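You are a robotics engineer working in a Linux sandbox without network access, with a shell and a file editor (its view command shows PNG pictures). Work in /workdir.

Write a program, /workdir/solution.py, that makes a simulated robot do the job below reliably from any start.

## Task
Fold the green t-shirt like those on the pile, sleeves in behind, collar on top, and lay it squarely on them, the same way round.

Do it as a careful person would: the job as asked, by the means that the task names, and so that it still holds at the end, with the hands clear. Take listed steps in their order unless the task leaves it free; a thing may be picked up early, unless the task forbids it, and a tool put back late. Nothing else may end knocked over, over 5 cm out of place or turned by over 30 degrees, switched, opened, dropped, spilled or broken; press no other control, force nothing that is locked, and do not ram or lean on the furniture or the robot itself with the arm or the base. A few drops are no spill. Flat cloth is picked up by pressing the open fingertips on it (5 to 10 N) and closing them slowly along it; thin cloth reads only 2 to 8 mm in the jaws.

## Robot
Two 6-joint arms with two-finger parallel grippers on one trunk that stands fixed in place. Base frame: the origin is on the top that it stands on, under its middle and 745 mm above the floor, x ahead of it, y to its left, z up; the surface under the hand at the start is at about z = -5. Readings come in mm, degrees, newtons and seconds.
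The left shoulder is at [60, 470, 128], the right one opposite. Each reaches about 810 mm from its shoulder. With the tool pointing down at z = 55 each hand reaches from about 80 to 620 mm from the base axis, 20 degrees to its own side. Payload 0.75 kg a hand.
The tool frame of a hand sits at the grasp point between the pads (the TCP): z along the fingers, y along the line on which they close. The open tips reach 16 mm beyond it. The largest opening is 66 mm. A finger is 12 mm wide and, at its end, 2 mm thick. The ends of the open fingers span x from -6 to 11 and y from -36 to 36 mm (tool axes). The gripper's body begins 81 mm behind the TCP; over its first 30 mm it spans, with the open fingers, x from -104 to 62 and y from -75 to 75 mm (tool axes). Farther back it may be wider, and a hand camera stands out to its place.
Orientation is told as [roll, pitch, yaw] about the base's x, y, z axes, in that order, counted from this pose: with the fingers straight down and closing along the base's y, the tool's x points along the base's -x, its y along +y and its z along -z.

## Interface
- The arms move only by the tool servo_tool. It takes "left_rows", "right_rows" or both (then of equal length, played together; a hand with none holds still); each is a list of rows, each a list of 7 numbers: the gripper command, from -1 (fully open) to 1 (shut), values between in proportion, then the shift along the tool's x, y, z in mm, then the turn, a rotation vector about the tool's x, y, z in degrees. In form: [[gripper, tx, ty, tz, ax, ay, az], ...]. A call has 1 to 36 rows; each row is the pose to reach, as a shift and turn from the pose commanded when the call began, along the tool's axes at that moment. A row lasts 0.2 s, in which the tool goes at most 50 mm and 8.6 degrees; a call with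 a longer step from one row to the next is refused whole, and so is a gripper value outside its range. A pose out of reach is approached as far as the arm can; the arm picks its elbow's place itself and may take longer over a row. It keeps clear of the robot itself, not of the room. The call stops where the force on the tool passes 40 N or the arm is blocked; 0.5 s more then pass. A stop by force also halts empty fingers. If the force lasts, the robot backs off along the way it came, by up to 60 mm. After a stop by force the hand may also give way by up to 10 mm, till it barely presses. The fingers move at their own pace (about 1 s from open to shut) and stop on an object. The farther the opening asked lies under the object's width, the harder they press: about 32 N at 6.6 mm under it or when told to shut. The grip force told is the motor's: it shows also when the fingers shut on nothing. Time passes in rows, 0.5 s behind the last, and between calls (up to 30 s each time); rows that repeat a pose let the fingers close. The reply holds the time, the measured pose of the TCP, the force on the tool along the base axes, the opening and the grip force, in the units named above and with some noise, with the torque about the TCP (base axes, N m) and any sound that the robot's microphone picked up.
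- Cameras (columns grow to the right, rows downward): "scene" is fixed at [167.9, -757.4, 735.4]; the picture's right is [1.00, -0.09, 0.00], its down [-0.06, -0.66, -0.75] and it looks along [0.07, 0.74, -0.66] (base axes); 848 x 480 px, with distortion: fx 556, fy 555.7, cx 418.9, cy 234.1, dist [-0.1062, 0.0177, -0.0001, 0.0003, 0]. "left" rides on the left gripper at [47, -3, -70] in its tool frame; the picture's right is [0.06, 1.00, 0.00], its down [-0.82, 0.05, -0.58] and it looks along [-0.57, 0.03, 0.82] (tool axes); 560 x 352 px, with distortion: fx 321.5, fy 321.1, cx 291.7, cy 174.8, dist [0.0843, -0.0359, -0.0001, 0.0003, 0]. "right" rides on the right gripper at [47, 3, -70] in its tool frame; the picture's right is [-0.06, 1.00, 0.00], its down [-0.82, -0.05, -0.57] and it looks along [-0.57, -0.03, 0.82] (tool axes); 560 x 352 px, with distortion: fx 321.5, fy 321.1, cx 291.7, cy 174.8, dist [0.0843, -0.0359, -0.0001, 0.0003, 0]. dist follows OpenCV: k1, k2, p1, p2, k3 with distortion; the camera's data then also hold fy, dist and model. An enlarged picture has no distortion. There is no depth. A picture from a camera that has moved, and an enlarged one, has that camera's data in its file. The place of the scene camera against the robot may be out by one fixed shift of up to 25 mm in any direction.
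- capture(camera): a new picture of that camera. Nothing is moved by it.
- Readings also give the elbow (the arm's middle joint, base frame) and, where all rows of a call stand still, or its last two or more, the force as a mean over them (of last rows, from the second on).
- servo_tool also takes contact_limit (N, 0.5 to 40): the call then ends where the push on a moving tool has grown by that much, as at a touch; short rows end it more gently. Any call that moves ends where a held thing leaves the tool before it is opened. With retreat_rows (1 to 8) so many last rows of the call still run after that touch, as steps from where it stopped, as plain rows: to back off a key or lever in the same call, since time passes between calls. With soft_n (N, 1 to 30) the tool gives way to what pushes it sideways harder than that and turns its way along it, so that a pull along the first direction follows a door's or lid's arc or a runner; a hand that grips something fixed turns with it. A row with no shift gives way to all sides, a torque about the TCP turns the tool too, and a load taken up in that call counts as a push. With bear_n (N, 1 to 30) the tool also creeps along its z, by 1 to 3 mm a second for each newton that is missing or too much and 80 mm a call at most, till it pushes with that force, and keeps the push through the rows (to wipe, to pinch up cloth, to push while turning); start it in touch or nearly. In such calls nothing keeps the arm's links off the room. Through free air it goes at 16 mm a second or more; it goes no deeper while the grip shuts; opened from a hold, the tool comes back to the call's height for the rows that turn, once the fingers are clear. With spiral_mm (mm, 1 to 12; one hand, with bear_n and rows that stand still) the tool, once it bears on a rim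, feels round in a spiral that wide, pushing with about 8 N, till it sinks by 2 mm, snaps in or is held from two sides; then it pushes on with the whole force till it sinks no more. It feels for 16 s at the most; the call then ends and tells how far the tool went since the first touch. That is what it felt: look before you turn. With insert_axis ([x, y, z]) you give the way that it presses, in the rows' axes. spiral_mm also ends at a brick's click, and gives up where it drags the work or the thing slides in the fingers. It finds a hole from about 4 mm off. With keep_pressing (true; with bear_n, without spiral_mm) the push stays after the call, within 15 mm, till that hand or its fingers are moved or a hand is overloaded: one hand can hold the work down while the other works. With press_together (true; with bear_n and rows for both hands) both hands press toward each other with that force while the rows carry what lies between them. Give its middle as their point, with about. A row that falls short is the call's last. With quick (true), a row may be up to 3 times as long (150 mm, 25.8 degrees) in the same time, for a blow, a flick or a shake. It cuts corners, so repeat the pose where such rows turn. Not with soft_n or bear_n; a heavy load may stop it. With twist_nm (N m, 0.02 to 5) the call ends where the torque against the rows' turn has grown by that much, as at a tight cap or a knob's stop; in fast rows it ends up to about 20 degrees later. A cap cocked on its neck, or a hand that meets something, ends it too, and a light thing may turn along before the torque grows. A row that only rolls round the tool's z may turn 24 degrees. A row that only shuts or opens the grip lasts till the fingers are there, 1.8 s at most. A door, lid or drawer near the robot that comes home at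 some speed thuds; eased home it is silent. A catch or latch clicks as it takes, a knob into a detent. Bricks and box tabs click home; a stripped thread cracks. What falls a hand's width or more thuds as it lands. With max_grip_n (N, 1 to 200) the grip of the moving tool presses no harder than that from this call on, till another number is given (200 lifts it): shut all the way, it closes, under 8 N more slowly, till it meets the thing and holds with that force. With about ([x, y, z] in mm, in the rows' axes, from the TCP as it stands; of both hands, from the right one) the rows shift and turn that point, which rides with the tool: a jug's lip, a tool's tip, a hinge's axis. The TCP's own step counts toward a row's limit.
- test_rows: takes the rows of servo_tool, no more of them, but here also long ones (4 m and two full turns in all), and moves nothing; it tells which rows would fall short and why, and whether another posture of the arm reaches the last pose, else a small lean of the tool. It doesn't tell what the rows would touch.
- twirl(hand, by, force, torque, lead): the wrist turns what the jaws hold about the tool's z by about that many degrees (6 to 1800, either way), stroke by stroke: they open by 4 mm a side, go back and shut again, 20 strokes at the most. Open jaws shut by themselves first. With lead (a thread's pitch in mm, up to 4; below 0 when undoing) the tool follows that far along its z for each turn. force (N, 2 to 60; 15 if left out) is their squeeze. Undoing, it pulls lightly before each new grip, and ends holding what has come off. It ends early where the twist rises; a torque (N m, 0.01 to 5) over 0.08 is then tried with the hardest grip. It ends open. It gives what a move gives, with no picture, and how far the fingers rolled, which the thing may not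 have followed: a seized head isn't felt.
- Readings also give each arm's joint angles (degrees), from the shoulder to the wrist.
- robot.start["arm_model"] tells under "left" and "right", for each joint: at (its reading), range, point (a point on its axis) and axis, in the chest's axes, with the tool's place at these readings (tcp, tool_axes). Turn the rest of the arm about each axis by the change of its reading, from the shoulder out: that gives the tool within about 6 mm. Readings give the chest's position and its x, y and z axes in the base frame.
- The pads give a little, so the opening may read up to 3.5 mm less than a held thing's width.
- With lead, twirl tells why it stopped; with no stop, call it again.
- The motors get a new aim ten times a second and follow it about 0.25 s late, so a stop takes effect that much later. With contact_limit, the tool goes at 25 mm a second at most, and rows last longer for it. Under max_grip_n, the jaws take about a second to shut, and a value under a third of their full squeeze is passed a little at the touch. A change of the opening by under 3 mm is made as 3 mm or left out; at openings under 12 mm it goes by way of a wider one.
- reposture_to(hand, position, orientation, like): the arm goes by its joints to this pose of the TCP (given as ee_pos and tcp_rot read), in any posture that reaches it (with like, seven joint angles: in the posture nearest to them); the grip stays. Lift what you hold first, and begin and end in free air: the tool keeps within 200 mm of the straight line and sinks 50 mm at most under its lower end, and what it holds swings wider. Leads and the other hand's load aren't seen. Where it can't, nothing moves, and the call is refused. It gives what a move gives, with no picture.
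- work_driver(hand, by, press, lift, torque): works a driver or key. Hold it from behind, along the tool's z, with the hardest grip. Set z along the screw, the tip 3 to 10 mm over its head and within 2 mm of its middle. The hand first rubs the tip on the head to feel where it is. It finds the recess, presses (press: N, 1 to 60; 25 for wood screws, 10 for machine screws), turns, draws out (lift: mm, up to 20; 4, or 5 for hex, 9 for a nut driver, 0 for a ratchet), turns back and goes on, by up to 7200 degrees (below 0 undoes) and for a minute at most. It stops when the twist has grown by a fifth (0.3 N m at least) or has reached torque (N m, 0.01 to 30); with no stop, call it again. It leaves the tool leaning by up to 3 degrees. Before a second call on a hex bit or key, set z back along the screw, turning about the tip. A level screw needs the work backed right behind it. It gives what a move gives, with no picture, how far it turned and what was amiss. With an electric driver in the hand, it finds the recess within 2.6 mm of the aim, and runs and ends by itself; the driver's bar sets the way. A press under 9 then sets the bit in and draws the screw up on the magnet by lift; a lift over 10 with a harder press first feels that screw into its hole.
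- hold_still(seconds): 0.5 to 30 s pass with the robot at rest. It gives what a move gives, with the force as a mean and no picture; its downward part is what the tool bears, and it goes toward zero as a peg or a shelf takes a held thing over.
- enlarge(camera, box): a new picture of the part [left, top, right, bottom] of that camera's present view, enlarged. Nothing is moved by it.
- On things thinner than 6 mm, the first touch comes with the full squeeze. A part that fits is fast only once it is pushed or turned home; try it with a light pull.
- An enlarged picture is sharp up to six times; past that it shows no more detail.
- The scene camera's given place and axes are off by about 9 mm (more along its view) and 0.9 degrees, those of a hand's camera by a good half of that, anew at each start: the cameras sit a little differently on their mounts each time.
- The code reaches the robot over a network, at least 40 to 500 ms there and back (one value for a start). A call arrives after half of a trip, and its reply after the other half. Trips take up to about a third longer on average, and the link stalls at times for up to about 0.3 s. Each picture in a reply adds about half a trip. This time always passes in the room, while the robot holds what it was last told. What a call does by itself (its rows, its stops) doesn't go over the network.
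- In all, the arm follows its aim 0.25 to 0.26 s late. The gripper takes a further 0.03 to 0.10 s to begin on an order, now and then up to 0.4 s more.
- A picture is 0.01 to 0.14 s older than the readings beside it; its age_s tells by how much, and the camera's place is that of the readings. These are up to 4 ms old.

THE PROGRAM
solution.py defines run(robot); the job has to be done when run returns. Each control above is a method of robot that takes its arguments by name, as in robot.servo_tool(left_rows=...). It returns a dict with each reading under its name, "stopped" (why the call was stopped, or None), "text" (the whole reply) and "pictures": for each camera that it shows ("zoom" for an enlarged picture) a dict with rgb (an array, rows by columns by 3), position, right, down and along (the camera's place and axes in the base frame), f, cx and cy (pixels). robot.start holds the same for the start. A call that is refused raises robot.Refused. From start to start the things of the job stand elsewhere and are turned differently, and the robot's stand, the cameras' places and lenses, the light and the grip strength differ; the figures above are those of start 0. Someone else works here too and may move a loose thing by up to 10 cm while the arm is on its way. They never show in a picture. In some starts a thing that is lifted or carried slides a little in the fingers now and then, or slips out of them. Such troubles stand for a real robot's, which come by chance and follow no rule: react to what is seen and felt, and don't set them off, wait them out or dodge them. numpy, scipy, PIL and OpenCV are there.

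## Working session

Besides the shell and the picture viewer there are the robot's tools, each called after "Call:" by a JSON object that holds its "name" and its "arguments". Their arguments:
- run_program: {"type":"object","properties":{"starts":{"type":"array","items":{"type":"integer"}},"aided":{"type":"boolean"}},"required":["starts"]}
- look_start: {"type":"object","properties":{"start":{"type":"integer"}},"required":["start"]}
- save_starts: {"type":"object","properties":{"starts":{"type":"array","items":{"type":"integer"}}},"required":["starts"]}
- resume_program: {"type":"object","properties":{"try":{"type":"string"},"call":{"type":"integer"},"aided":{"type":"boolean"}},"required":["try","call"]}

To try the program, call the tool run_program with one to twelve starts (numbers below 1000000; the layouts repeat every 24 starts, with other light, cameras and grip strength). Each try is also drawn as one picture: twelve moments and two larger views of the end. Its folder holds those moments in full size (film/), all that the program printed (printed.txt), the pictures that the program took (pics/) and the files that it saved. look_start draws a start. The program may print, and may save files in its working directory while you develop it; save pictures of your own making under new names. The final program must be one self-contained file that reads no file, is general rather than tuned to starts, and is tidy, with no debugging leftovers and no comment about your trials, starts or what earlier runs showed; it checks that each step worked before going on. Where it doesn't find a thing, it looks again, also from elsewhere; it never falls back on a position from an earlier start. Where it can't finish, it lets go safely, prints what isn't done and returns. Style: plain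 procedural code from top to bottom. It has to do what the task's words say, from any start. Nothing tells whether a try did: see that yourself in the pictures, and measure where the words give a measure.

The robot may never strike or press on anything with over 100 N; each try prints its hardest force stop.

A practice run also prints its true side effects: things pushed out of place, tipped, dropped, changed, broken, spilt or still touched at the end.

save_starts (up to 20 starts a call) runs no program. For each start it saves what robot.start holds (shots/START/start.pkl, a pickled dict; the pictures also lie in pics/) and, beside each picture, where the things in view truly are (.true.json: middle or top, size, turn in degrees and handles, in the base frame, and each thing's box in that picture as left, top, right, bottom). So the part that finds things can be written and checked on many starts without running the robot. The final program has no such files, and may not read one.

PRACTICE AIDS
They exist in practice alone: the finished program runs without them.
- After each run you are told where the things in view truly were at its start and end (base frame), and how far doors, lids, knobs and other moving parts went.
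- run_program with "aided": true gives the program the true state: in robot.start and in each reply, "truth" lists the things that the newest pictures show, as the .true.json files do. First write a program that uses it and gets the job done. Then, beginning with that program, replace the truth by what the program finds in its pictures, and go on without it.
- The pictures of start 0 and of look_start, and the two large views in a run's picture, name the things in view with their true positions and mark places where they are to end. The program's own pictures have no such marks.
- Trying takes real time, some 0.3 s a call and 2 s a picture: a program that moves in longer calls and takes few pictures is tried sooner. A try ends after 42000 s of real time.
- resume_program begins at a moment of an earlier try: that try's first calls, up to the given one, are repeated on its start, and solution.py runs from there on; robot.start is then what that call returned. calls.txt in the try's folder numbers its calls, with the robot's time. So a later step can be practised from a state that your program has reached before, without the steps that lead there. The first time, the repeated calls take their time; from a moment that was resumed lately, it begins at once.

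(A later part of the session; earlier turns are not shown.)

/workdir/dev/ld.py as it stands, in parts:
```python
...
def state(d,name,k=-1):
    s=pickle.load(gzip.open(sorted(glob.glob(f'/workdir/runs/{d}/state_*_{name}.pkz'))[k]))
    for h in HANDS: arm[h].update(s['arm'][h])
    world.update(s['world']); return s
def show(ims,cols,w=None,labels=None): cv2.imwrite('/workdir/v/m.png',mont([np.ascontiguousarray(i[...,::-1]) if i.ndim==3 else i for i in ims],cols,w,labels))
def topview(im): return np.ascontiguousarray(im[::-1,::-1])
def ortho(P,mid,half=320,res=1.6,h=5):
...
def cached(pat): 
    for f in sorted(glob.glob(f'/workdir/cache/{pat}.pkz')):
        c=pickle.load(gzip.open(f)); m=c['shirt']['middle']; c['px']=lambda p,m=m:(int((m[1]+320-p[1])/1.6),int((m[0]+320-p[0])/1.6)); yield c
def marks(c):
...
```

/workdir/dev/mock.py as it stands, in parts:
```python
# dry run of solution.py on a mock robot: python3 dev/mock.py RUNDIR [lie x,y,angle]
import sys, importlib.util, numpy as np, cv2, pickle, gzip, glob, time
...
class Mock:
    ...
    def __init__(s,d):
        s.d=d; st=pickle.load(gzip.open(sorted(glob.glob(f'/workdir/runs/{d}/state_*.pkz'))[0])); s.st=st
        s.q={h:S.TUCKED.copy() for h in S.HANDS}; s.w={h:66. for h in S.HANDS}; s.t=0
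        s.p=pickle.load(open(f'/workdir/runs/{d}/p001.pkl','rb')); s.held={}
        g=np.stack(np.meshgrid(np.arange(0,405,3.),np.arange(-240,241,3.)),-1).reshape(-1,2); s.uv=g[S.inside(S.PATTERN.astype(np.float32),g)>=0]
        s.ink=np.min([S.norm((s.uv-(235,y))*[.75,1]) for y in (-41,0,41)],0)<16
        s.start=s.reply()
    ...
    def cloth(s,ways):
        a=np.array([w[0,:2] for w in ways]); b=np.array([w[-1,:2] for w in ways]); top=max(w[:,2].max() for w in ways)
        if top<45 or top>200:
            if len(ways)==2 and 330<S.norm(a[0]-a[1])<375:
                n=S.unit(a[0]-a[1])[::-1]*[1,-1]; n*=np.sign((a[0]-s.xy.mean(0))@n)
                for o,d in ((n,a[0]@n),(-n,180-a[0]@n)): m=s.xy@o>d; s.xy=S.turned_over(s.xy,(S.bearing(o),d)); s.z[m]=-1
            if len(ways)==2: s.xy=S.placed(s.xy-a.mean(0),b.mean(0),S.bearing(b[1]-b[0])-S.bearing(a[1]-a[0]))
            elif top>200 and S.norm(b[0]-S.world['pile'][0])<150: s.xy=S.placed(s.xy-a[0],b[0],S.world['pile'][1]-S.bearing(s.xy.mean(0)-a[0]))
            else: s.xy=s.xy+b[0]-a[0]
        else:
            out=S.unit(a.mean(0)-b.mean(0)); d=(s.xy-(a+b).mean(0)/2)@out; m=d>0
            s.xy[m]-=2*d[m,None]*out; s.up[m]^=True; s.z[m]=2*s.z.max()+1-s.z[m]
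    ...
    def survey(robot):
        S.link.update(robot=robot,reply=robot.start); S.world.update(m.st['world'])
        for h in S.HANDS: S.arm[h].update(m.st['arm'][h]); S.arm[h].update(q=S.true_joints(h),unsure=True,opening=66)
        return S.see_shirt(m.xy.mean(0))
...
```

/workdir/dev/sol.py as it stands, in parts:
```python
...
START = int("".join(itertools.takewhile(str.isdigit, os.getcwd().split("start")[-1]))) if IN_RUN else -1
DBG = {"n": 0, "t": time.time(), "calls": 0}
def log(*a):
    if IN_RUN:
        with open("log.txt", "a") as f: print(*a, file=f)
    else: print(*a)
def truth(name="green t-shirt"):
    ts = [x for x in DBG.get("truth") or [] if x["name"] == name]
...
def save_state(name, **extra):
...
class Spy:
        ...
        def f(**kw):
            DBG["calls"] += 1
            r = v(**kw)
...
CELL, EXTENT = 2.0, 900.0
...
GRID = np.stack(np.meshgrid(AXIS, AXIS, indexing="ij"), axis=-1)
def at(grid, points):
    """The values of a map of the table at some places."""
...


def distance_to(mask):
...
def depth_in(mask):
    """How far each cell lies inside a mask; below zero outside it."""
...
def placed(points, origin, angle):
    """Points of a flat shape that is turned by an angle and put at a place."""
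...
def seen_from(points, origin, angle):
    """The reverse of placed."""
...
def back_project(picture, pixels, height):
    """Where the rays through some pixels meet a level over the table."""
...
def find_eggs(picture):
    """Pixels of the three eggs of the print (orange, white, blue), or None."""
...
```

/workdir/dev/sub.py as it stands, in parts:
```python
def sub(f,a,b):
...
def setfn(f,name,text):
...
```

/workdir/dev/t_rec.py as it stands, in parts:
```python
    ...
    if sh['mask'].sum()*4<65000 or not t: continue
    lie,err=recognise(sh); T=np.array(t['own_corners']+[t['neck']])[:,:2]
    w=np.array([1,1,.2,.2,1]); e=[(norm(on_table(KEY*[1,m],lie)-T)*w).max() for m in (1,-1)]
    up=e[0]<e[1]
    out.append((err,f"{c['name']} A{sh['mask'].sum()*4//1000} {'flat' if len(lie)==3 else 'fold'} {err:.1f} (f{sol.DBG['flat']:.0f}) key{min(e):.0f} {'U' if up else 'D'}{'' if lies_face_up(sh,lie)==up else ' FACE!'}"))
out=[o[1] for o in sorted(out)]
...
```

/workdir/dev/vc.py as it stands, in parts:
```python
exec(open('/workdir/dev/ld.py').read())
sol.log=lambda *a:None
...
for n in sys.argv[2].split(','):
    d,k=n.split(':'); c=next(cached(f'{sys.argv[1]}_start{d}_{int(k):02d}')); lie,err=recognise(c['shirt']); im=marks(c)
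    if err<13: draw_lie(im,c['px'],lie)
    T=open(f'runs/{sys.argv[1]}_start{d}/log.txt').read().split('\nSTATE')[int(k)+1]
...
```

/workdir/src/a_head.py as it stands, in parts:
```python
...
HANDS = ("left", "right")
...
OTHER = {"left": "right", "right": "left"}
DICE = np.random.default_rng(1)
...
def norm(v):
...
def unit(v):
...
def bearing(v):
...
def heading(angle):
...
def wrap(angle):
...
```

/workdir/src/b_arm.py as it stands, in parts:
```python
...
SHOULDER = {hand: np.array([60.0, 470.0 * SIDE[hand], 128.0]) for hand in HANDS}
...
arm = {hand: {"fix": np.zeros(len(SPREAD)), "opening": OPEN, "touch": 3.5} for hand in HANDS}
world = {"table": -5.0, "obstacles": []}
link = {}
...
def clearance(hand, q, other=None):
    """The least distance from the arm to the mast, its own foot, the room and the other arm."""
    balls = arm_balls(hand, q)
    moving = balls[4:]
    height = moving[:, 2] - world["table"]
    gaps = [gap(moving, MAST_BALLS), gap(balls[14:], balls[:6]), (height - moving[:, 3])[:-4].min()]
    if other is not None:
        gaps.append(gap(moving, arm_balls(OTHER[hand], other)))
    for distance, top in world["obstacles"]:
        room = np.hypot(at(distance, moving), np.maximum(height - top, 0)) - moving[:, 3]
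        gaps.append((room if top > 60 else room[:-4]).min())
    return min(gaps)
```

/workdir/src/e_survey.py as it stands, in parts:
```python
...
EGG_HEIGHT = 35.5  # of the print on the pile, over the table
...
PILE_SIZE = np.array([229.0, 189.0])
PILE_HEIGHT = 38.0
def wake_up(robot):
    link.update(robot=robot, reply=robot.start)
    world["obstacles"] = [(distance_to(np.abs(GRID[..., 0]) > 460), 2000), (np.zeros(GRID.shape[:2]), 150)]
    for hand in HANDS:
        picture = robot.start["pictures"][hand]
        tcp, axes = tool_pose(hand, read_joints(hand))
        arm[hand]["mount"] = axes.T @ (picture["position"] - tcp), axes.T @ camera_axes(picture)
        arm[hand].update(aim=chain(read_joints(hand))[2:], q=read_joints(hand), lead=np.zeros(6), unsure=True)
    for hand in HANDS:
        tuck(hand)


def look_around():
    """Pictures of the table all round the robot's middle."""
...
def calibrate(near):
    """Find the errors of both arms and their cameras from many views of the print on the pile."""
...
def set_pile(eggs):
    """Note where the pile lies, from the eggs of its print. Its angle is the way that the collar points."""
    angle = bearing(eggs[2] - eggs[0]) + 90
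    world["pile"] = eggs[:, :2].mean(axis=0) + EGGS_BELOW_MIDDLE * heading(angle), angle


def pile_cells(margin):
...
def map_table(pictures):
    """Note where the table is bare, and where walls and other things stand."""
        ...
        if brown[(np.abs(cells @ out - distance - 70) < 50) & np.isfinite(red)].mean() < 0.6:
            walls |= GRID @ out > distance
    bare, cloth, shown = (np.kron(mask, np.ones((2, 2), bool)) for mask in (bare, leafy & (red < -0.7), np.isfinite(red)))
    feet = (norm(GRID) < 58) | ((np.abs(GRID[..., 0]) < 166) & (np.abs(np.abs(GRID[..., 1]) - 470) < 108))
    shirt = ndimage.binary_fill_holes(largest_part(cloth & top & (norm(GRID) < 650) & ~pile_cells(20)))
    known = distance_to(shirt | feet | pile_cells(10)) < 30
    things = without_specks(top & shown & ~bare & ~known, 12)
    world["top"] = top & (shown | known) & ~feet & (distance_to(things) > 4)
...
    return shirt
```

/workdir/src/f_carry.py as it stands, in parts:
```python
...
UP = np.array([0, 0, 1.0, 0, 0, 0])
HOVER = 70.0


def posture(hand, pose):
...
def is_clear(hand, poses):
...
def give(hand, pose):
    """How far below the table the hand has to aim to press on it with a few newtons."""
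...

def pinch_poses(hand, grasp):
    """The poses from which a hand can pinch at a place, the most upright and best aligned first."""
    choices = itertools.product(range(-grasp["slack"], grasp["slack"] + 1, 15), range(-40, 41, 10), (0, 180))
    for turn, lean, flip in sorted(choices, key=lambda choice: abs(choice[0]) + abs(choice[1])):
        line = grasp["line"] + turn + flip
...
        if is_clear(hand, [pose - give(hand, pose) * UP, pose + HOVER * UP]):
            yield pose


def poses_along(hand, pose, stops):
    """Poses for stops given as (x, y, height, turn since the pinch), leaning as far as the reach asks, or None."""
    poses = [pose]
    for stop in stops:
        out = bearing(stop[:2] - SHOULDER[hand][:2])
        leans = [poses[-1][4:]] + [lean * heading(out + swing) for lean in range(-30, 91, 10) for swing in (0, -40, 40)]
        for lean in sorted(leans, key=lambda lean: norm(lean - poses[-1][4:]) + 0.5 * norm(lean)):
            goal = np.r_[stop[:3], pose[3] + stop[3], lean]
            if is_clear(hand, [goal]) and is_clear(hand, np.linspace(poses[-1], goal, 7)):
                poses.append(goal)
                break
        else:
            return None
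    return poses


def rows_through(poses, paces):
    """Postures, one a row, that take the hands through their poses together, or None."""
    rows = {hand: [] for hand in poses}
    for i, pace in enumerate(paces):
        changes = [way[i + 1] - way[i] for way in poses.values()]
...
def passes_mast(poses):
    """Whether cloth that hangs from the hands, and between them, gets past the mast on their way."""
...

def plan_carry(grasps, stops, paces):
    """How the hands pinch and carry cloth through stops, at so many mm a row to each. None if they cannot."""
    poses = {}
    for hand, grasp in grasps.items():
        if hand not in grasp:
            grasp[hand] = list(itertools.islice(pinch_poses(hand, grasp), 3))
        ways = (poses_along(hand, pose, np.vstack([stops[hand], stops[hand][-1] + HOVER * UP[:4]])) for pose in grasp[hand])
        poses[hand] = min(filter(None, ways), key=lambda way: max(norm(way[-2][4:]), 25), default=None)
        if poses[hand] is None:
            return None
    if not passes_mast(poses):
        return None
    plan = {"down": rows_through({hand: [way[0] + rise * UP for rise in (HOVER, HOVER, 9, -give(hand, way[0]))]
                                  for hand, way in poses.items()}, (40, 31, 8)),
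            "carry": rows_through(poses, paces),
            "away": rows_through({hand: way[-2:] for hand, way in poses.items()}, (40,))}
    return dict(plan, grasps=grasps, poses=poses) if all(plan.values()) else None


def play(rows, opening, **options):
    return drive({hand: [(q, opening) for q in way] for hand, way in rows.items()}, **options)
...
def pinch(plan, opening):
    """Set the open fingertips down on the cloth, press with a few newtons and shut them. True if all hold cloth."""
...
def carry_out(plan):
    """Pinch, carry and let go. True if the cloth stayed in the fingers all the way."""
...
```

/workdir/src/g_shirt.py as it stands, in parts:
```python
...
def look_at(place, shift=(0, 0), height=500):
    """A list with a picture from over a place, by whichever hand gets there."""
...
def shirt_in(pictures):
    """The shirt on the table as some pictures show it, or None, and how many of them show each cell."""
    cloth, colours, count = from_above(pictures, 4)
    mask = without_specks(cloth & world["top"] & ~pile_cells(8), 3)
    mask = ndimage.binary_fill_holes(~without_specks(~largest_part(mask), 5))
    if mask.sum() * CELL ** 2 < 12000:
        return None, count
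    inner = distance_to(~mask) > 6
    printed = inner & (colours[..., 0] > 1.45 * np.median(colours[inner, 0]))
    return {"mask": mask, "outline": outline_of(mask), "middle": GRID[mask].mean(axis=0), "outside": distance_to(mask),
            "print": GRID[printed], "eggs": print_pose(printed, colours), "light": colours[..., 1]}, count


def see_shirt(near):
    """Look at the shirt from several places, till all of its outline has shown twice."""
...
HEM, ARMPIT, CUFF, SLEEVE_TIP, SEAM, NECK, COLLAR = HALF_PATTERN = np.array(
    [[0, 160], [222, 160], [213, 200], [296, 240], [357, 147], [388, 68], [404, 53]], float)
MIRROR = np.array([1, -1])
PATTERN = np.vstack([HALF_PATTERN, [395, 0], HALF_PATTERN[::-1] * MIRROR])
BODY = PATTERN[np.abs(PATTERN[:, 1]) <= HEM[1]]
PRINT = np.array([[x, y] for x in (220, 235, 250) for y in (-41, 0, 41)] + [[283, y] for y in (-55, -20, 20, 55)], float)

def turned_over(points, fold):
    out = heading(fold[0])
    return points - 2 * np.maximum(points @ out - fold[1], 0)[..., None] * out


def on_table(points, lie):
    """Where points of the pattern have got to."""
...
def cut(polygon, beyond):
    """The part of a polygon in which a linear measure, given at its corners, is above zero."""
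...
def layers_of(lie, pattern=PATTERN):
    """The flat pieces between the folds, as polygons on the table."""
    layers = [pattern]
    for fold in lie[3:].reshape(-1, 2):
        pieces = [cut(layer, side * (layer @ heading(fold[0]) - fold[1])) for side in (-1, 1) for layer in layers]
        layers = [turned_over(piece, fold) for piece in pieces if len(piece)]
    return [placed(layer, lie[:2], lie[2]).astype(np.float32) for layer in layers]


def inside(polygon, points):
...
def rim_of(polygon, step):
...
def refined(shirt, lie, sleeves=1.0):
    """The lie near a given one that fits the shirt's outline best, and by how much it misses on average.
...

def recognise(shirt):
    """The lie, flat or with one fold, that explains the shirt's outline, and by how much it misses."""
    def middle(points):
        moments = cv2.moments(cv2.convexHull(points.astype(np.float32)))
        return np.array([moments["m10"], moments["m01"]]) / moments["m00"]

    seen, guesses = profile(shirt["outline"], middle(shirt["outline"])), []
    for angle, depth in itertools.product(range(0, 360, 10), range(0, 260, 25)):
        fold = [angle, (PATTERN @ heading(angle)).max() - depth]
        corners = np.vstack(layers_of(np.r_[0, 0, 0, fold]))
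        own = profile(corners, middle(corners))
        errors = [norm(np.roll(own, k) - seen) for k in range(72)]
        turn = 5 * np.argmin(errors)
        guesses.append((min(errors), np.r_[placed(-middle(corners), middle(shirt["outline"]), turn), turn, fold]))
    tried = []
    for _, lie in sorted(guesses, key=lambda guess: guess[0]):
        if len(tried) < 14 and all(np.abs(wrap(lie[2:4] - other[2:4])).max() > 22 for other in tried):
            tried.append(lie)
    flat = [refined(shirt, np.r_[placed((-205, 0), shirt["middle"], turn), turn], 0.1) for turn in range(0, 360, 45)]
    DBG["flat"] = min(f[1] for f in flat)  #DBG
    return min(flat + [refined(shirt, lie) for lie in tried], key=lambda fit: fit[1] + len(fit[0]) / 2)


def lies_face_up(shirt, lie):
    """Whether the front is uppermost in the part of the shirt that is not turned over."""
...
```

View /workdir/v/m.png

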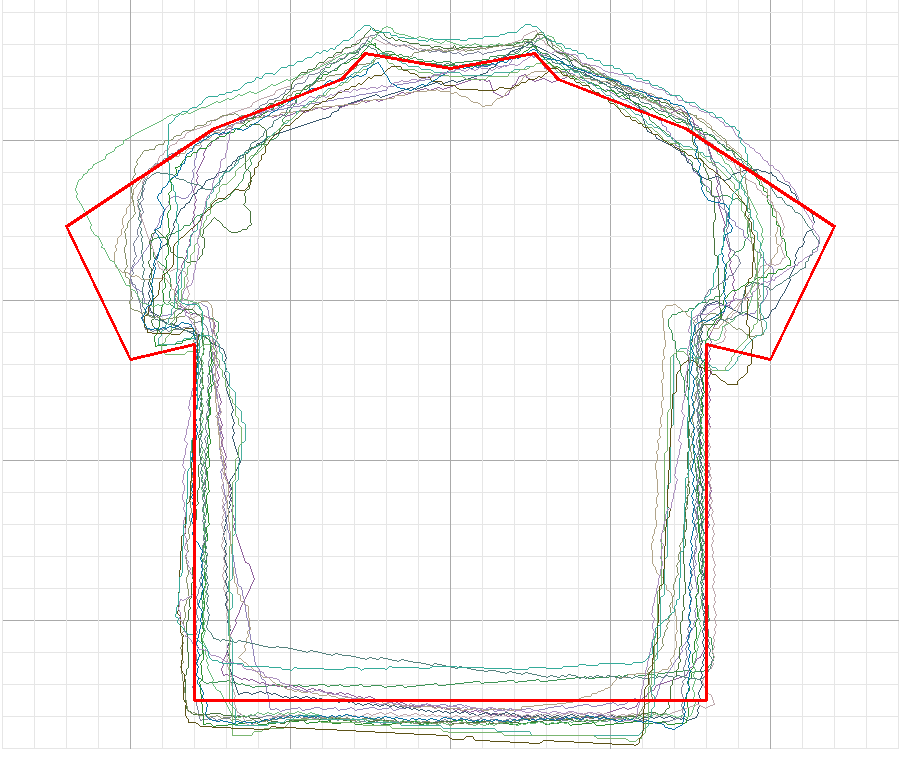

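```bash
cd /workdir && for s in 5 13 1 0 2 4 21 7; do echo "== $s $(grep -m1 ^pile runs/016_start$s/log.txt | cut -d'{' -f1 | sed 's/np.float64//;s/array//' | sed -E 's/([0-9]\.[0-9])[0-9]+/\1/g')"; sed -n '/STEP pile/,$p' runs/016_start$s/log.txt | grep -E 'PLAN|pinch.* w [0-9]{1,2}\.[0-9] g [1-9]' | sed -E 's/ +/ /g; s/ real.*//; s/#[0-9]+ pinch t=\S+//' | tr '\n' ' ' | sed 's/PLAN/\n/g' | tail -2; echo; done
```

```text
== 5 pile (([ 169. , -216.8]), (-9.6)) -6.2 
 r [306.8 116. 6.8 19.1 -6.6 18.9] -> [ 85.4 -202.6 54. -9.6 -11.4 16.5]   r [309.4 108.6 11.5] err [3.2 3.1 5.6] F [4.3, 6.7, 9.3] w 6.6 g 10.2 
 r [ 78.3 -201.4 46.2 170.4 -0. -0. ] -> [ 73.8 -200.7 54. 170.4 -0. -0. ]   r [ 78.7 -199. 57.2] err [ 4.8 -2.2 2.4] F [3.2, -3.7, 10.3] w 6.0 g 20.1 
== 13 pile (([ 121.1, -258.5]), (-17.8)) -5.3 
 r [387.5 18.5 2. 461.3 9.8 2. ] -> [ 30.9 -229.5 54. 522.2 16.7 24.9]   r [387.2 18.4 9.1] err [-1.2 2. 4.6] F [-3.3, -6.0, 5.5] w 4.2 g 32.6 
 r [ 33.5 -230.4 42. 162.2 -0. -0. ] -> [ 29.2 -229. 54. 162.2 -0. -0. ]   r [ 34.3 -228. 53.6] err [2.3 0.3 2.5] F [3.3, -2.4, 15.1] w 5.9 g 33.0 
== 1 pile (([ 139.6, -232.5]), (-33.6)) -10.1 
 r [300.7 107.9 7.9 225.4 -28.5 28.1] -> [ 69. -185.5 54. 131.3 1. 30. ]   r [306.7 102. 7.3] err [2.9 0.4 4.8] F [-6.3, -8.2, 5.9] w 6.0 g 18.5 
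 r [ 63. -181.5 43.5 146.3 -0. -0. ] -> [ 59.3 -179. 54. 146.3 -0. -0. ]   r [ 64.4 -179.4 46.8] err [-0.5 1. 6.2] F [0.3, -5.6, 22.3] w 40.4 g 2.2   r [ 64.4 -179.4 50.5] err [4.5 1.1 3. ] F [2.9, -0.2, 10.8] w 5.6 g 30.0 
== 0 pile (([ 162.5, -179.3]), (-17.9)) -3.1 
 r [397.1 71. 4.9 110.8 18.7 7.1] -> [ 81.8 -153.2 54. -17.9 -17.7 24.3]   r [394.2 69.9 14.6] err [-0.2 2.1 6.3] F [0.2, -1.2, 6.1] w 6.3 g 16.8 
 r [ 75. -151. 44.6 162.1 -0. -0. ] -> [ 70.7 -149.7 54. 162.1 -0. -0. ]   r [ 75.7 -148.7 54.6] err [0.9 1.3 7.9] F [-0.3, -3.2, 18.8] w 40.3 g 1.0   r [ 75.7 -148.7 59.6] err [ 3.1 -0.2 2.8] F [1.6, -2.0, 7.9] w 6.8 g 32.0 
== 2 pile (([  88.5, -240.8]), (-4.9)) -7.2 
 r [348.2 22.2 2. 461.8 -0. -0. ] -> [ 4. -233.5 54. 535.1 15.2 25.9]   r [350.7 22.7 6.7] err [0.7 2.4 5.4] F [0.8, 3.3, 9.3] w 4.6 g 10.5 
 r [ -3.1 -232.9 43.6 175.1 -0. -0. ] -> [ -7.6 -232.5 54. 175.1 -0. -0. ]   r [ -2.9 -230.4 52. ] err [2.9 1.1 1.7] F [2.3, -0.1, 8.9] w 3.2 g 33.0 
== 4 pile (([ 194.3, -206.1]), (0.1)) -9.4 
 r [316.3 92.5 7.1 14.4 -5. 19.4] -> [ 99.6 -206.4 54. 0.2 -15.7 25.6]   r [318.2 85. 8.4] err [ 2.7 -0.5 4.8] F [-4.3, -8.9, 5.1] w 5.0 g 4.7 
 r [ 102.3 -206.4 46. 180.2 0. -0. ] -> [ 97.8 -206.4 54. 180.2 0. -0. ]   r [ 102.3 -203.9 51.2] err [3.7 0.3 2.3] F [1.3, -2.8, 9.8] w 3.4 g 33.3 
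== 21 pile (([ 163.7, -159.3]), (7.3)) -10.3 
 r [290.9 89.9 5.3 9.2 -1.6 9.9] -> [ 69.8 -171.4 54. 7.3 -6.2 7.9]   r [291.8 84.7 4.8] err [2. 1.3 4.8] F [0.8, 0.1, 6.4] w 5.2 g 2.9 
 r [ 72.5 -171. 44.6 187.3 0. -0. ] -> [ 68. -171.6 54. 187.3 0. -0. ]   r [ 72.2 -168.5 50.3] err [5.6 0.8 2.6] F [3.6, -0.1, 9.8] w 4.2 g 27.6 
== 7 pile (([ 170.2, -178.4]), (6.9)) -9.7 
 r [412.4 29.9 9.5 215.2 -17.3 24.5] -> [ 81.6 -189.3 54. 352. 58.9 11.6]   r [415.7 25.1 10.9] err [ 1.7 -0.7 4.9] F [-4.5, -5.4, 6.2] w 7.7 g 7.4 
 r [ 78.9 -189.6 43.7 187. 0. -0. ] -> [ 74.5 -190.1 54. 187. 0. -0. ]   r [ 78.6 -187.1 53.1] err [ 0.1 -0.5 2. ] F [0.2, -1.8, 4.3] w 2.9 g 27.9 
```

```bash
cd /workdir && cp -r src dev/src_016 && python3 - <<'E'
exec(open('dev/sub.py').read())
# obstacles by name
sub('src/b_arm.py','"obstacles": []}','"obstacles": {}}')
sub('src/b_arm.py','in world["obstacles"]:','in world["obstacles"].values():')
sub('src/e_survey.py','world["obstacles"] = [(distance_to(np.abs(GRID[..., 0]) > 460), 2000), (np.zeros(GRID.shape[:2]), 150)]','world["obstacles"].update(walls=(distance_to(np.abs(GRID[..., 0]) > 460), 2000), things=(np.zeros(GRID.shape[:2]), 150))')
sub('src/e_survey.py','world["obstacles"] = [(distance_to(walls), 2000), (distance_to(things), 150), (distance_to(pile_cells(0)), PILE_HEIGHT + 10)]','world["obstacles"].update(walls=(distance_to(walls), 2000), things=(distance_to(things), 150))')
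sub('src/e_survey.py','heading(angle), angle\n','heading(angle), angle\n    world["obstacles"]["pile"] = distance_to(pile_cells(0)), PILE_HEIGHT + 10\n')
sub('dev/ld.py',"world.update(s['world']); return s","""world.update(s['world'])
    if isinstance(world['obstacles'],list): world['obstacles']=dict(zip(('walls','things','pile'),world['obstacles']))
    return s""")
sub('dev/mock.py',"S.world.update(m.st['world'])","S.world.update(m.st['world']); o=S.world['obstacles']; S.world['obstacles']=o if isinstance(o,dict) else dict(zip(('walls','things','pile'),o+[(S.distance_to(S.pile_cells(0)),48)]))")
# pattern
sub('src/g_shirt.py','[[0, 160], [222, 160], [213, 200], [296, 240], [357, 147], [388, 68], [404, 53]]','[[0, 158], [243, 158], [234, 197], [315, 237], [378, 147], [411, 67], [426, 52]]')
sub('src/g_shirt.py','[395, 0]','[417, 0]')
sub('src/g_shirt.py','PRINT = np.array([[x, y] for x in (220, 235, 250) for y in (-41, 0, 41)] + [[283, y] for y in (-55, -20, 20, 55)], float)','''EGGS = np.array([263.0, 0.0])
PRINT = EGGS + ([[x, y] for x in (-15, 0, 15) for y in (-41, 0, 41)] + [[50, y] for y in (-55, -20, 20, 55)])
BEND = 14.0  # the length of cloth that a fold takes up''')
sub('src/g_shirt.py','''    return points - 2 * np.maximum(points @ out - fold[1], 0)[..., None] * out''','''    beyond = np.maximum(points @ out - fold[1], 0)[..., None]
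    return points - (2 * beyond - np.minimum(beyond, BEND)) * out''')
sub('src/g_shirt.py','''[cut(layer, side * (layer @ heading(fold[0]) - fold[1])) for side in (-1, 1) for layer in layers]''','''[cut(layer, side * (layer @ heading(fold[0]) - fold[1] - bend))
                  for side, bend in ((-1, 0), (1, BEND)) for layer in layers]''')
sub('src/g_shirt.py','''    flat = [refined(shirt, np.r_[placed((-205, 0), shirt["middle"], turn), turn], 0.1) for turn in range(0, 360, 45)]
    DBG["flat"] = min(f[1] for f in flat)  #DBG
    return min(flat + [refined(shirt, lie) for lie in tried], key=lambda fit: fit[1] + len(fit[0]) / 2)
''','''    return min((refined(shirt, lie) for lie in tried), key=lambda fit: fit[1])


def recognise(shirt):
    """The lie, flat or with one fold, that explains what is seen, or None."""
    if shirt["area"] > 108000:
        if shirt["eggs"]:
            return np.r_[placed(-EGGS, *shirt["eggs"]), shirt["eggs"][1]]
        lie, miss = min((refined(shirt, np.r_[placed((-215, 0), shirt["middle"], turn), turn], 0.1)
                         for turn in range(0, 360, 45)), key=lambda fit: fit[1])
        log("FIT flat", lie, miss)  #DBG
        if miss < 14:
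            return lie
    if shirt["area"] > 78000:
        lie, miss = fit_one_fold(shirt)
        log("FIT", lie, miss)  #DBG
        if miss < 11:
            return lie
    return None
''')
sub('src/g_shirt.py','''def recognise(shirt):
    """The lie, flat or with one fold, that explains the shirt's outline, and by how much it misses."""''','''def fit_one_fold(shirt):
    """The lie with one fold that explains the shirt's outline best, and by how much it misses."""''')
sub('src/g_shirt.py','"print": GRID[printed], "eggs"','"area": mask.sum() * CELL ** 2, "print": GRID[printed], "eggs"')
# carrying
setfn('src/f_carry.py','pinch_poses','''
def grasp_at(place, line, slack=45, opening=40, height=0, lean=(0, 0)):
    """A pinch along a line, give or take some degrees, with the fingers leaning as nearly as they can as asked."""
    return {"place": place, "line": line, "slack": slack, "opening": opening, "height": height, "lean": np.array(lean)}


def pinch_poses(hand, grasp):
    """The few best poses in which a hand can do a pinch."""
    if hand not in grasp:
        poses = []
        for turn, lean, flip in itertools.product(range(-grasp["slack"], grasp["slack"] + 1, 15), range(-40, 41, 10), (0, 180)):
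            line = grasp["line"] + turn + flip
            pose = np.r_[grasp["place"], grasp["height"] + arm[hand]["touch"] + abs(lean) / 7, line, lean * heading(line + 90)]
            poses.append((round(1.3 * abs(turn) + norm(pose[4:] - grasp["lean"])), pose))
        grasp[hand] = list(itertools.islice((pose for _, pose in sorted(poses, key=lambda choice: choice[0])
                                             if is_clear(hand, [pose - give(hand, pose) * UP, pose + HOVER * UP])), 3))
    return grasp[hand]
''')
setfn('src/f_carry.py','poses_along','''
def poses_along(hand, pose, stops):
    """Poses for stops, or None. The hand keeps its lean against the cloth as far as its reach allows.

    A stop is (x, y, height, turn since the pinch), and may end with a lean to add.
    """
    poses = [pose]
    for stop in stops:
        line = pose[3] + stop[3]
        wanted = placed(pose[4:], stop[4:] or 0, stop[3])
        last = seen_from(placed(poses[-1][4:], 0, line - poses[-1][3]), wanted, line)
        for change in LEANS[np.argsort(norm(LEANS * [1, 1.5]) + 0.5 * norm(LEANS - last))]:
            goal = np.r_[stop[:3], line, placed(change, wanted, line)]
            if is_clear(hand, [goal]) and is_clear(hand, np.linspace(poses[-1], goal, 7)):
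                poses.append(goal)
                break
        else:
            return None
    return poses
''')
sub('src/f_carry.py','HOVER = 70.0\n','''HOVER = 70.0
LEANS = np.array([(0, 0)] + [lean * heading(way) for lean in (10, 20, 30, 40, 55, 70, 85) for way in range(0, 360, 30)])
''')
setfn('src/f_carry.py','plan_carry','''
def plan_carry(grasps, stops, paces):
    """How the hands pinch and carry cloth through stops, at so many mm a row to each. None if they cannot."""
    choices = []
    for hand, grasp in grasps.items():
        x, y, height, *rest = stops[hand][-1]
        ways = (poses_along(hand, pose, stops[hand] + [(x, y, height + HOVER, *rest)]) for pose in pinch_poses(hand, grasp))
        choices.append(sorted(filter(None, ways), key=lambda way: round(twist_in(way) / 15)))
        if not choices[-1]:
            return None
    for ways in itertools.product(*choices):
        poses = dict(zip(grasps, ways))
        legs = {"carry": (poses, paces), "away": ({hand: way[-2:] for hand, way in poses.items()}, (40,)),
                "down": ({hand: [way[0] + rise * UP for rise in (HOVER, HOVER, 9, -give(hand, way[0]))]
                          for hand, way in poses.items()}, (40, 31, 8))}
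        plan = passes_mast(poses) and {name: rows_through(*leg) for name, leg in legs.items()}
        if plan and all(plan.values()):
            return dict(plan, grasps=grasps, poses=poses, twist=max(map(twist_in, ways)))
    return None
''')
sub('src/f_carry.py','def plan_carry(','''def twist_in(way):
    """By how much, at most, a hand's lean against the cloth changes on its way."""
    return max(norm(seen_from(pose[4:], 0, pose[3]) - seen_from(way[0][4:], 0, way[0][3])) for pose in way[:-1])


def plan_carry(''')
E
cat > src/h_spread.py <<'E'
# ---------------------------------------------------------------- spreading the shirt out

def ease(hand, points):
    """Zero where a hand reaches the table at ease, and ever less the more it has to stretch or draw in."""
    distance = norm(points - SHOULDER[hand][:2])
    return -np.maximum(0, np.maximum(distance - 590, 2 * (260 - distance))) ** 2 / 300


def either_way(first, second):
    return [dict(zip(hands, np.array([first, second]))) for hands in (HANDS, HANDS[::-1])]


def sites(shape, reach):
    """Scores, places and angles at which a shape fits on the table and is in reach, the best first."""
    footprint = np.vstack([rim_of(shape, 60), rim_of((shape + shape.mean(axis=0)) / 2, 90)])
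    room = np.minimum(depth_in(world["top"] & ~pile_cells(5)), 50)
    lattice = GRID[::10, ::10][world["top"][::10, ::10]]
    found = []
    for angle in range(0, 360, 10):
        fit = at(room, lattice[:, None] + placed(footprint, 0, angle))
        score = fit.mean(axis=1) + 0.6 * fit.min(axis=1) + reach(lambda point: lattice + placed(point, 0, angle))
        found.append(np.c_[score, lattice, np.full(len(lattice), angle)])
    found = np.vstack(found)
    for _ in range(50):
        score, *origin, angle = found[found[:, 0].argmax()]
        if score > -40:
            yield score, np.array(origin), angle
        found = found[(norm(found[:, 1:3] - origin) > 35) | (np.abs(wrap(found[:, 3] - angle)) > 15)]


def edge_grasp(shirt, point, inset=15, line=None):
    """A pinch just inside a point of the shirt's outline, along a line or else inward."""
    cloth = GRID[shirt["mask"]]
    inward = unit(cloth[norm(cloth - point) < 45].mean(axis=0) - point)
    return grasp_at(point + inset * inward, bearing(inward) if line is None else line, 90)


def corner_near(shirt, place, outward, within=45):
    """The point of the outline, near a place, that reaches farthest in a direction."""
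    outline = shirt["outline"]
    distances = norm(outline - place)
    return outline[np.argmax(outline @ unit(outward) - 0.3 * distances - 5 * np.maximum(distances - within, 0))]


def hang_by_one(shirt, corner):
    """A plan to lift the shirt by one place till it hangs free, and to trail it out on the table."""
    length = 500
    grasp = edge_grasp(shirt, corner)
    shape = np.array([(0, 20), (-420, 105), (-length, 90), (-length, -90), (-420, -105), (0, -20)])
    for hand in sorted(HANDS, key=lambda hand: norm(corner - SHOULDER[hand][:2])):
        if not pinch_poses(hand, grasp):
            continue
        for _, end, angle in sites(shape, lambda put: ease(hand, put((0, 0))) + ease(hand, put((-length, 0)))
                                   + ease(OTHER[hand], put((30 - length, 0)))):
            begin = placed((-length - 10, 0), end, angle)
            turn = wrap(angle - bearing(corner - grasp["place"]))
            stops = [(*grasp["place"], 60, 0), (*(0.6 * grasp["place"] + 0.4 * begin), 330, 0.4 * turn),
                     (*begin, length + 30, turn), (*begin, length + 30, turn), (*begin, length + 20, turn),
                     (*(begin + end) / 2, length / 2 + 20, turn), (*end, 12, turn)]
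            plan = plan_carry({hand: grasp}, {hand: stops}, (35, 80, 80, 40, 40, 50, 50))
            if plan:
                return dict(plan, trail=angle, middle=(begin + end) / 2)
    return None


def trailing(depth, drag=30):
    """The way (ahead, height) of hands that lay out hanging cloth of some depth behind them."""
    return [(-depth - drag, depth + 25), (-(depth + drag) / 2, depth / 2 + 15), (0, 12)]


def lay_at(grasps, ends, angle, way, pace):
    """A plan for both hands to lift cloth and to follow a way, which leads along a bearing to two places."""
    places = np.array([grasp["place"] for grasp in grasps.values()])
    turn = wrap(bearing(ends[1] - ends[0]) - bearing(places[1] - places[0]))
    begins, top, middle = ends + way[0][0] * heading(angle), way[0][1] + 15, places.mean(axis=0)
    swung = [placed(places - middle, middle + share * (begins.mean(axis=0) - middle), share * turn) for share in (0.2, 0.6)]
    stops = {hand: [(*places[i], 60, 0), (*swung[0][i], 0.8 * top, 0.2 * turn), (*swung[1][i], top, 0.6 * turn),
                    (*begins[i], top, turn), (*begins[i], top, turn)]
             + [(*(ends[i] + ahead * heading(angle)), height, turn) for ahead, height in way] for i, hand in enumerate(grasps)}
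    return plan_carry(grasps, stops, [35, 1.4 * pace, 1.4 * pace, pace, 40, 8] + [pace] * (len(way) - 1))


def hang_by_two(grasps, width, shape, way, later, sides=(1, -1), pace=50):
    """A plan to lift the shirt by two places, stretch it between them and lay it out on the table along a way.

    The shape that it takes lies behind the grasps (x below zero), which end at y = +-width / 2. Later lists choices
    of places, given likewise, for the hands' next pinch; one should come to lie in reach. A side of -1 mirrors it all.
    """
    rear = min(ahead for ahead, _ in way)
    options = []
    for hands, side in itertools.product((HANDS, HANDS[::-1]), sides):
        ends = np.array([(0, side * width / 2), (0, -side * width / 2)])

        def reach(put):
            now = sum(ease(hand, put(end)) + ease(hand, put(end + (rear, 0))) for hand, end in zip(hands, ends))
            return now + 2 * np.max([sum(ease(hand, put(place * [1, side])) for hand, place in choice.items())
                                     for choice in later], axis=0)

        if all(pinch_poses(hand, grasp) for hand, grasp in zip(hands, grasps)):
            across = bearing(grasps[0]["place"] - grasps[1]["place"]) - 90 * side
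            options += [(*site, hands, ends) for site in sites(shape * [1, side], reach) if abs(wrap(site[2] - across)) < 135]
    for score, origin, angle, hands, ends in sorted(options, key=lambda option: -option[0])[:50]:
        plan = lay_at(dict(zip(hands, grasps)), placed(ends, origin, angle), angle, way, pace)
        if plan:
            return dict(plan, middle=origin + shape[:, 0].mean() * heading(angle), score=score)
    return None


def stretch_out(shirt, trail):
    """A plan for a shirt that has been trailed out along a bearing: take it by both ends, or else by the far one."""
    outline = shirt["outline"]
    held = outline[np.argmax(outline @ heading(trail))]
    far = outline[np.argmax(norm(outline - held))]
    log("LENGTH", norm(far - held))  #DBG
    grasps = [edge_grasp(shirt, end) for end in (held, far)]
    width = norm(grasps[0]["place"] - grasps[1]["place"])
    shape = np.array([(0, width / 2), (-290, width / 4), (-290, -width / 4), (0, -width / 2)])
    return (width > 410 and hang_by_two(grasps, width, shape, trailing(280), either_way((-200, 100), (-200, -100)))
            or hang_by_one(shirt, far))


def lay_flat(shirt, lie, pair, turn_over):
    """A plan to lay the shirt flat by two neighbouring points of its pattern, if both lie open."""
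    layers, places = layers_of(lie), on_table(pair, lie)
    for point, place in zip(pair, places):
        if sum(inside(layer, place)[0] > -12 for layer in layers) > 1 and abs(point @ heading(lie[3]) - lie[4]) > 50:
            return None
    line, shoulders = bearing(places[0] - places[1]), pair[0, 0] > SEAM[0]
    grasps = [edge_grasp(shirt, corner_near(shirt, place, (0, 0)), 12, line) if shoulders else
              edge_grasp(shirt, corner_near(shirt, place, place - shirt["middle"]), 16, line) for place in places]
    along = unit(pair[0] - pair[1])
    out = np.array([along[1], -along[0]])
    side = np.sign((pair[0] - EGGS) @ out)

    def local(points):
        return (points - pair.mean(axis=0)) @ np.c_[side * out, along]

    shape = local(BODY if pair[0, 0] == pair[1, 0] else PATTERN)
    later = [choice for y in (-80, 80) for choice in either_way(*local([(10, y), (395, y)]))]
    return hang_by_two(grasps, norm(pair[0] - pair[1]) - (10 if shoulders else 28), shape,
                       trailing(-shape[:, 0].min() - 15), later, [-side if turn_over else side])


def ways_to_flatten(shirt, lie):
    """Plans to lay the shirt flat, face up if that can be done."""
    face_up = lies_face_up(shirt, lie)
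    shoulder = (NECK + SEAM) / 2
    neck_shows = at(shirt["outside"], on_table(np.array([NECK, NECK * MIRROR]), lie)).max() < 12
    pairs = [((shoulder, shoulder * MIRROR), 60 if neck_shows else -60), ((HEM, HEM * MIRROR), HEMS_BONUS),
             ((HEM, SLEEVE_TIP), 0), ((HEM * MIRROR, SLEEVE_TIP * MIRROR), 0)]
    for turn_over in (not face_up, face_up):
        plans = [(lay_flat(shirt, lie, np.array(pair), turn_over), merit) for pair, merit in pairs]
        log("OPTIONS up", face_up, "over", turn_over, {m: p and round(p["score"]) for p, m in plans})  #DBG
        for plan, _ in sorted((item for item in plans if item[0]), key=lambda item: -item[0]["score"] - item[1]):
            DBG["name"] = {60: "shoulders", -60: "badshoulders", HEMS_BONUS: "hems", 0: "side"}[_]  #DBG
            yield plan


def ways_to_shake_out(shirt):
    """Plans to hang the shirt from one of the places that stick out most."""
    corners = cv2.approxPolyDP(cv2.convexHull(shirt["outline"].astype(np.float32)), 8, True)[:, 0]
    for corner in sorted(corners, key=lambda corner: DICE.uniform(0, 25) - norm(corner - shirt["middle"])):
        yield hang_by_one(shirt, corner)


E
cat > src/i_fold.py <<'E'
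# ---------------------------------------------------------------- folding

SIDE_FOLD = 78.0  # from the shirt's middle line to the pinches; the fold itself comes to lie a little farther out
TOP_LENGTH = 230.0  # from the points of the collar to the last fold


def extent(shirt, origin, angle, y=0.0, band=8.0):
    """From where to where the shirt reaches along a line that runs at y beside an axis."""
    local = seen_from(GRID[shirt["mask"]], origin, angle)
    along = local[np.abs(local[:, 1] - y) <= band, 0]
    return np.array([along.min(), along.max()]) if len(along) else np.zeros(2)


def sides_at(shirt, origin, angle, x):
    """From where to where the shirt reaches across an axis."""
    return extent(shirt, origin, angle + 90, -x)


def box(rear, front, half_width):
    return np.array([(front, half_width), (rear, half_width), (rear, -half_width), (front, -half_width)])


def pile_hand():
    return min(HANDS, key=lambda hand: norm(world["pile"][0] - SHOULDER[hand][:2]))


def fold_sides(shirt):
    """A plan to fold both sides behind a shirt that lies flat and face up.

    The hands lift it by the line of one fold, so that this side falls behind. They lay down the other sleeve and
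    side, then go back over them with the front.
    """
    origin, angle = shirt["eggs"]
    hem = sides_at(shirt, origin, angle, -200)
    angle -= np.degrees(hem.mean() / 200) * (0.8 if np.ptp(hem) > 295 else 0.3)
    way = [(EDGE + 115, 325), (EDGE, 222), (EDGE - 50, 174), (EDGE / 2 - 25, 96), (0, 14)]
    plans = []
    for side in (1, -1):
        bottom, top = extent(shirt, origin, angle, side * SIDE_FOLD, 4)
        log("CHORD", side, bottom, top, hem)  #DBG
        if bottom < -215 and top > 132 and (side * hem).max() > 125:
            grasps = [grasp_at(placed((x, side * SIDE_FOLD), origin, angle), angle + 90) for x in (bottom + 16, top - 16)]
            plans.append(hang_by_two(grasps, top - bottom - 36, box(-175, 20, 220), way,
                                     either_way((-10, 15), (-150, 15)), [side], 35))
    return max(filter(None, plans), key=lambda plan: plan["score"], default=None)


def measure(shirt):
    """The middle line of a shirt whose sides are folded in, with its ends and its width. None if it is not neat."""
    if not shirt["eggs"] or shirt["area"] > 95000:
        return None
    origin, angle = shirt["eggs"]
    bottom, top = extent(shirt, origin, angle, 0, 70)
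    places = np.linspace(max(bottom + 25, -190), 115, 12)
    edges = np.array([sides_at(shirt, origin, angle, x) for x in places])
    slope, offset = np.polyfit(places, edges.mean(axis=1), 1)
    widths = np.ptp(edges, axis=1)
    log("MEASURE", round(bottom), round(top), "offset", np.array([offset, offset + 150 * slope]), widths.round())  #DBG
    if top < 150 or max(abs(offset), abs(offset + 150 * slope)) > 22 or np.abs(widths - 185).max() > 32:
        return None
    return {"origin": placed((0, offset), origin, angle), "angle": angle + np.degrees(slope), "bottom": bottom, "top": top,
            "width": np.median(widths)}


def fold_in_half(shirt, strip):
    """A plan to lift the strip by the line of its last fold and to lay it down with the collar's half on top."""
    origin, angle, x = strip["origin"], strip["angle"], strip["top"] - TOP_LENGTH
    ys = sides_at(shirt, origin, angle, x) + (24, -24)
    grasps = [grasp_at(placed((x, y), origin, angle), angle, 15, HALF_OPEN, 2, placed((0, -30 * np.sign(y)), 0, angle)) for y in ys]
    depth = TOP_LENGTH - 0.4 * HALF_OPEN
    way = [(-depth - 20, depth + 20), (-depth / 2 - 10, depth / 2 + 15), (0, 18)]
    for hands in (HANDS, HANDS[::-1]) if DIRECT else ():
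        ends = placed([(PILE_SIZE[0] / 2 - depth, y) for y in ys], *world["pile"])
        plan = lay_at(dict(zip(hands, grasps)), ends, world["pile"][1] + 180, np.add(way, (0, PILE_HEIGHT)), 30)
        if plan and plan["twist"] < 45:
            return dict(plan, middle=world["pile"][0], on_pile=True)
    return hang_by_two(grasps, np.ptp(ys), box(-depth - 10, 30, 100), way, [{pile_hand(): np.zeros(2)}], [1], 30)


def onto_pile(packet, height=0):
    """A plan to lift the folded shirt by the middle of its fold and to trail it onto the pile."""
    origin, angle = world["pile"]
    grasp = grasp_at(placed((packet["bottom"] + 20, 0), packet["origin"], packet["angle"]), packet["angle"], 15, 56, height + 4)
    depth = packet["top"] - packet["bottom"] - 20
    rear = (20 - depth) / 2
    begin, end = placed([(rear + depth + 15, 0), (rear, 0)], origin, angle)
    top = depth + PILE_HEIGHT + 35
    least = wrap(angle - packet["angle"])
    plans = []
    for hand, turn in itertools.product(HANDS, (least, least - 360 * np.sign(least))):
        tilt = TILT * heading(angle)
        stops = [(*placed((PEEL * 30, 0), grasp["place"], packet["angle"]), height + 50, 0),
                 (*placed((PEEL * depth, 0), grasp["place"], packet["angle"]), top, 0), (*begin, top, turn), (*begin, top, turn),
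                 (*begin, top - 20, turn), (*(begin + end) / 2, PILE_HEIGHT + 15 + depth / 2, turn, *tilt / 2),
                 (*end, PILE_HEIGHT + 18, turn, *tilt)]
        plans.append(plan_carry({hand: grasp}, {hand: stops}, (25, 35, 35, 20, 8, 30, 30)))
    plan = min(filter(None, plans), key=lambda plan: plan["twist"] + len(plan["carry"][next(iter(plan["carry"]))]) / 2, default=None)
    return plan and dict(plan, middle=origin, on_pile=True)


E
cat > dev/e8.py <<'E'
ORDER=[6,19,16,9,5,13,0,21,2,4,1,7]
V=ORDER.index(START) if START in ORDER else 0
T0=time.time()
EDGE=-136; HALF_OPEN=(44,60)[V//2%2]; DIRECT=START in (0,4,7); TILT=(0,30)[V%2]; PEEL=0.7; HEMS_BONUS=(20,90)[V%3==0]
def survey(robot):
    wake_up(robot)
    pictures=look_around()
    seen=[back_project(p,e,EGG_HEIGHT)[1] for p in pictures for e in [find_eggs(p)] if e is not None]
    set_pile(calibrate(np.median(seen,axis=0)))
    log("pile",world["pile"],world["table"],truth("folded green t-shirt"))
    return see_shirt(GRID[map_table(pictures)].mean(axis=0))
def look_pile():
    P=sum((look_at(world["pile"][0],placed(d,0,world["pile"][1]),450) for d in ((0,0),(90,80),(-90,80),(-90,-80),(90,-80))),[])
    save_state("shirt",shirt=dict(pictures=P,middle=world["pile"][0]))
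def next_moves(shirt,last):
    folded=measure(shirt)
    if folded and folded["bottom"]<-215:
        DBG["name"]="half"; yield fold_in_half(shirt,folded)
    elif folded and -100<folded["bottom"]<-35:
        DBG["name"]="pile"; yield onto_pile(folded)
    lie=None if folded else recognise(shirt)
    if lie is not None:
        if len(lie)==3 and shirt["eggs"]:
            DBG["name"]="sides"; yield fold_sides(shirt)
        yield from ways_to_flatten(shirt,lie)
    if "trail" in last:
        DBG["name"]="stretch"; yield stretch_out(shirt,last["trail"])
    DBG["name"]="heap"; yield from ways_to_shake_out(shirt)
@guarded
def run(robot):
    shirt=survey(robot); last={}; failed=0
    while time.time()-T0<66*60:
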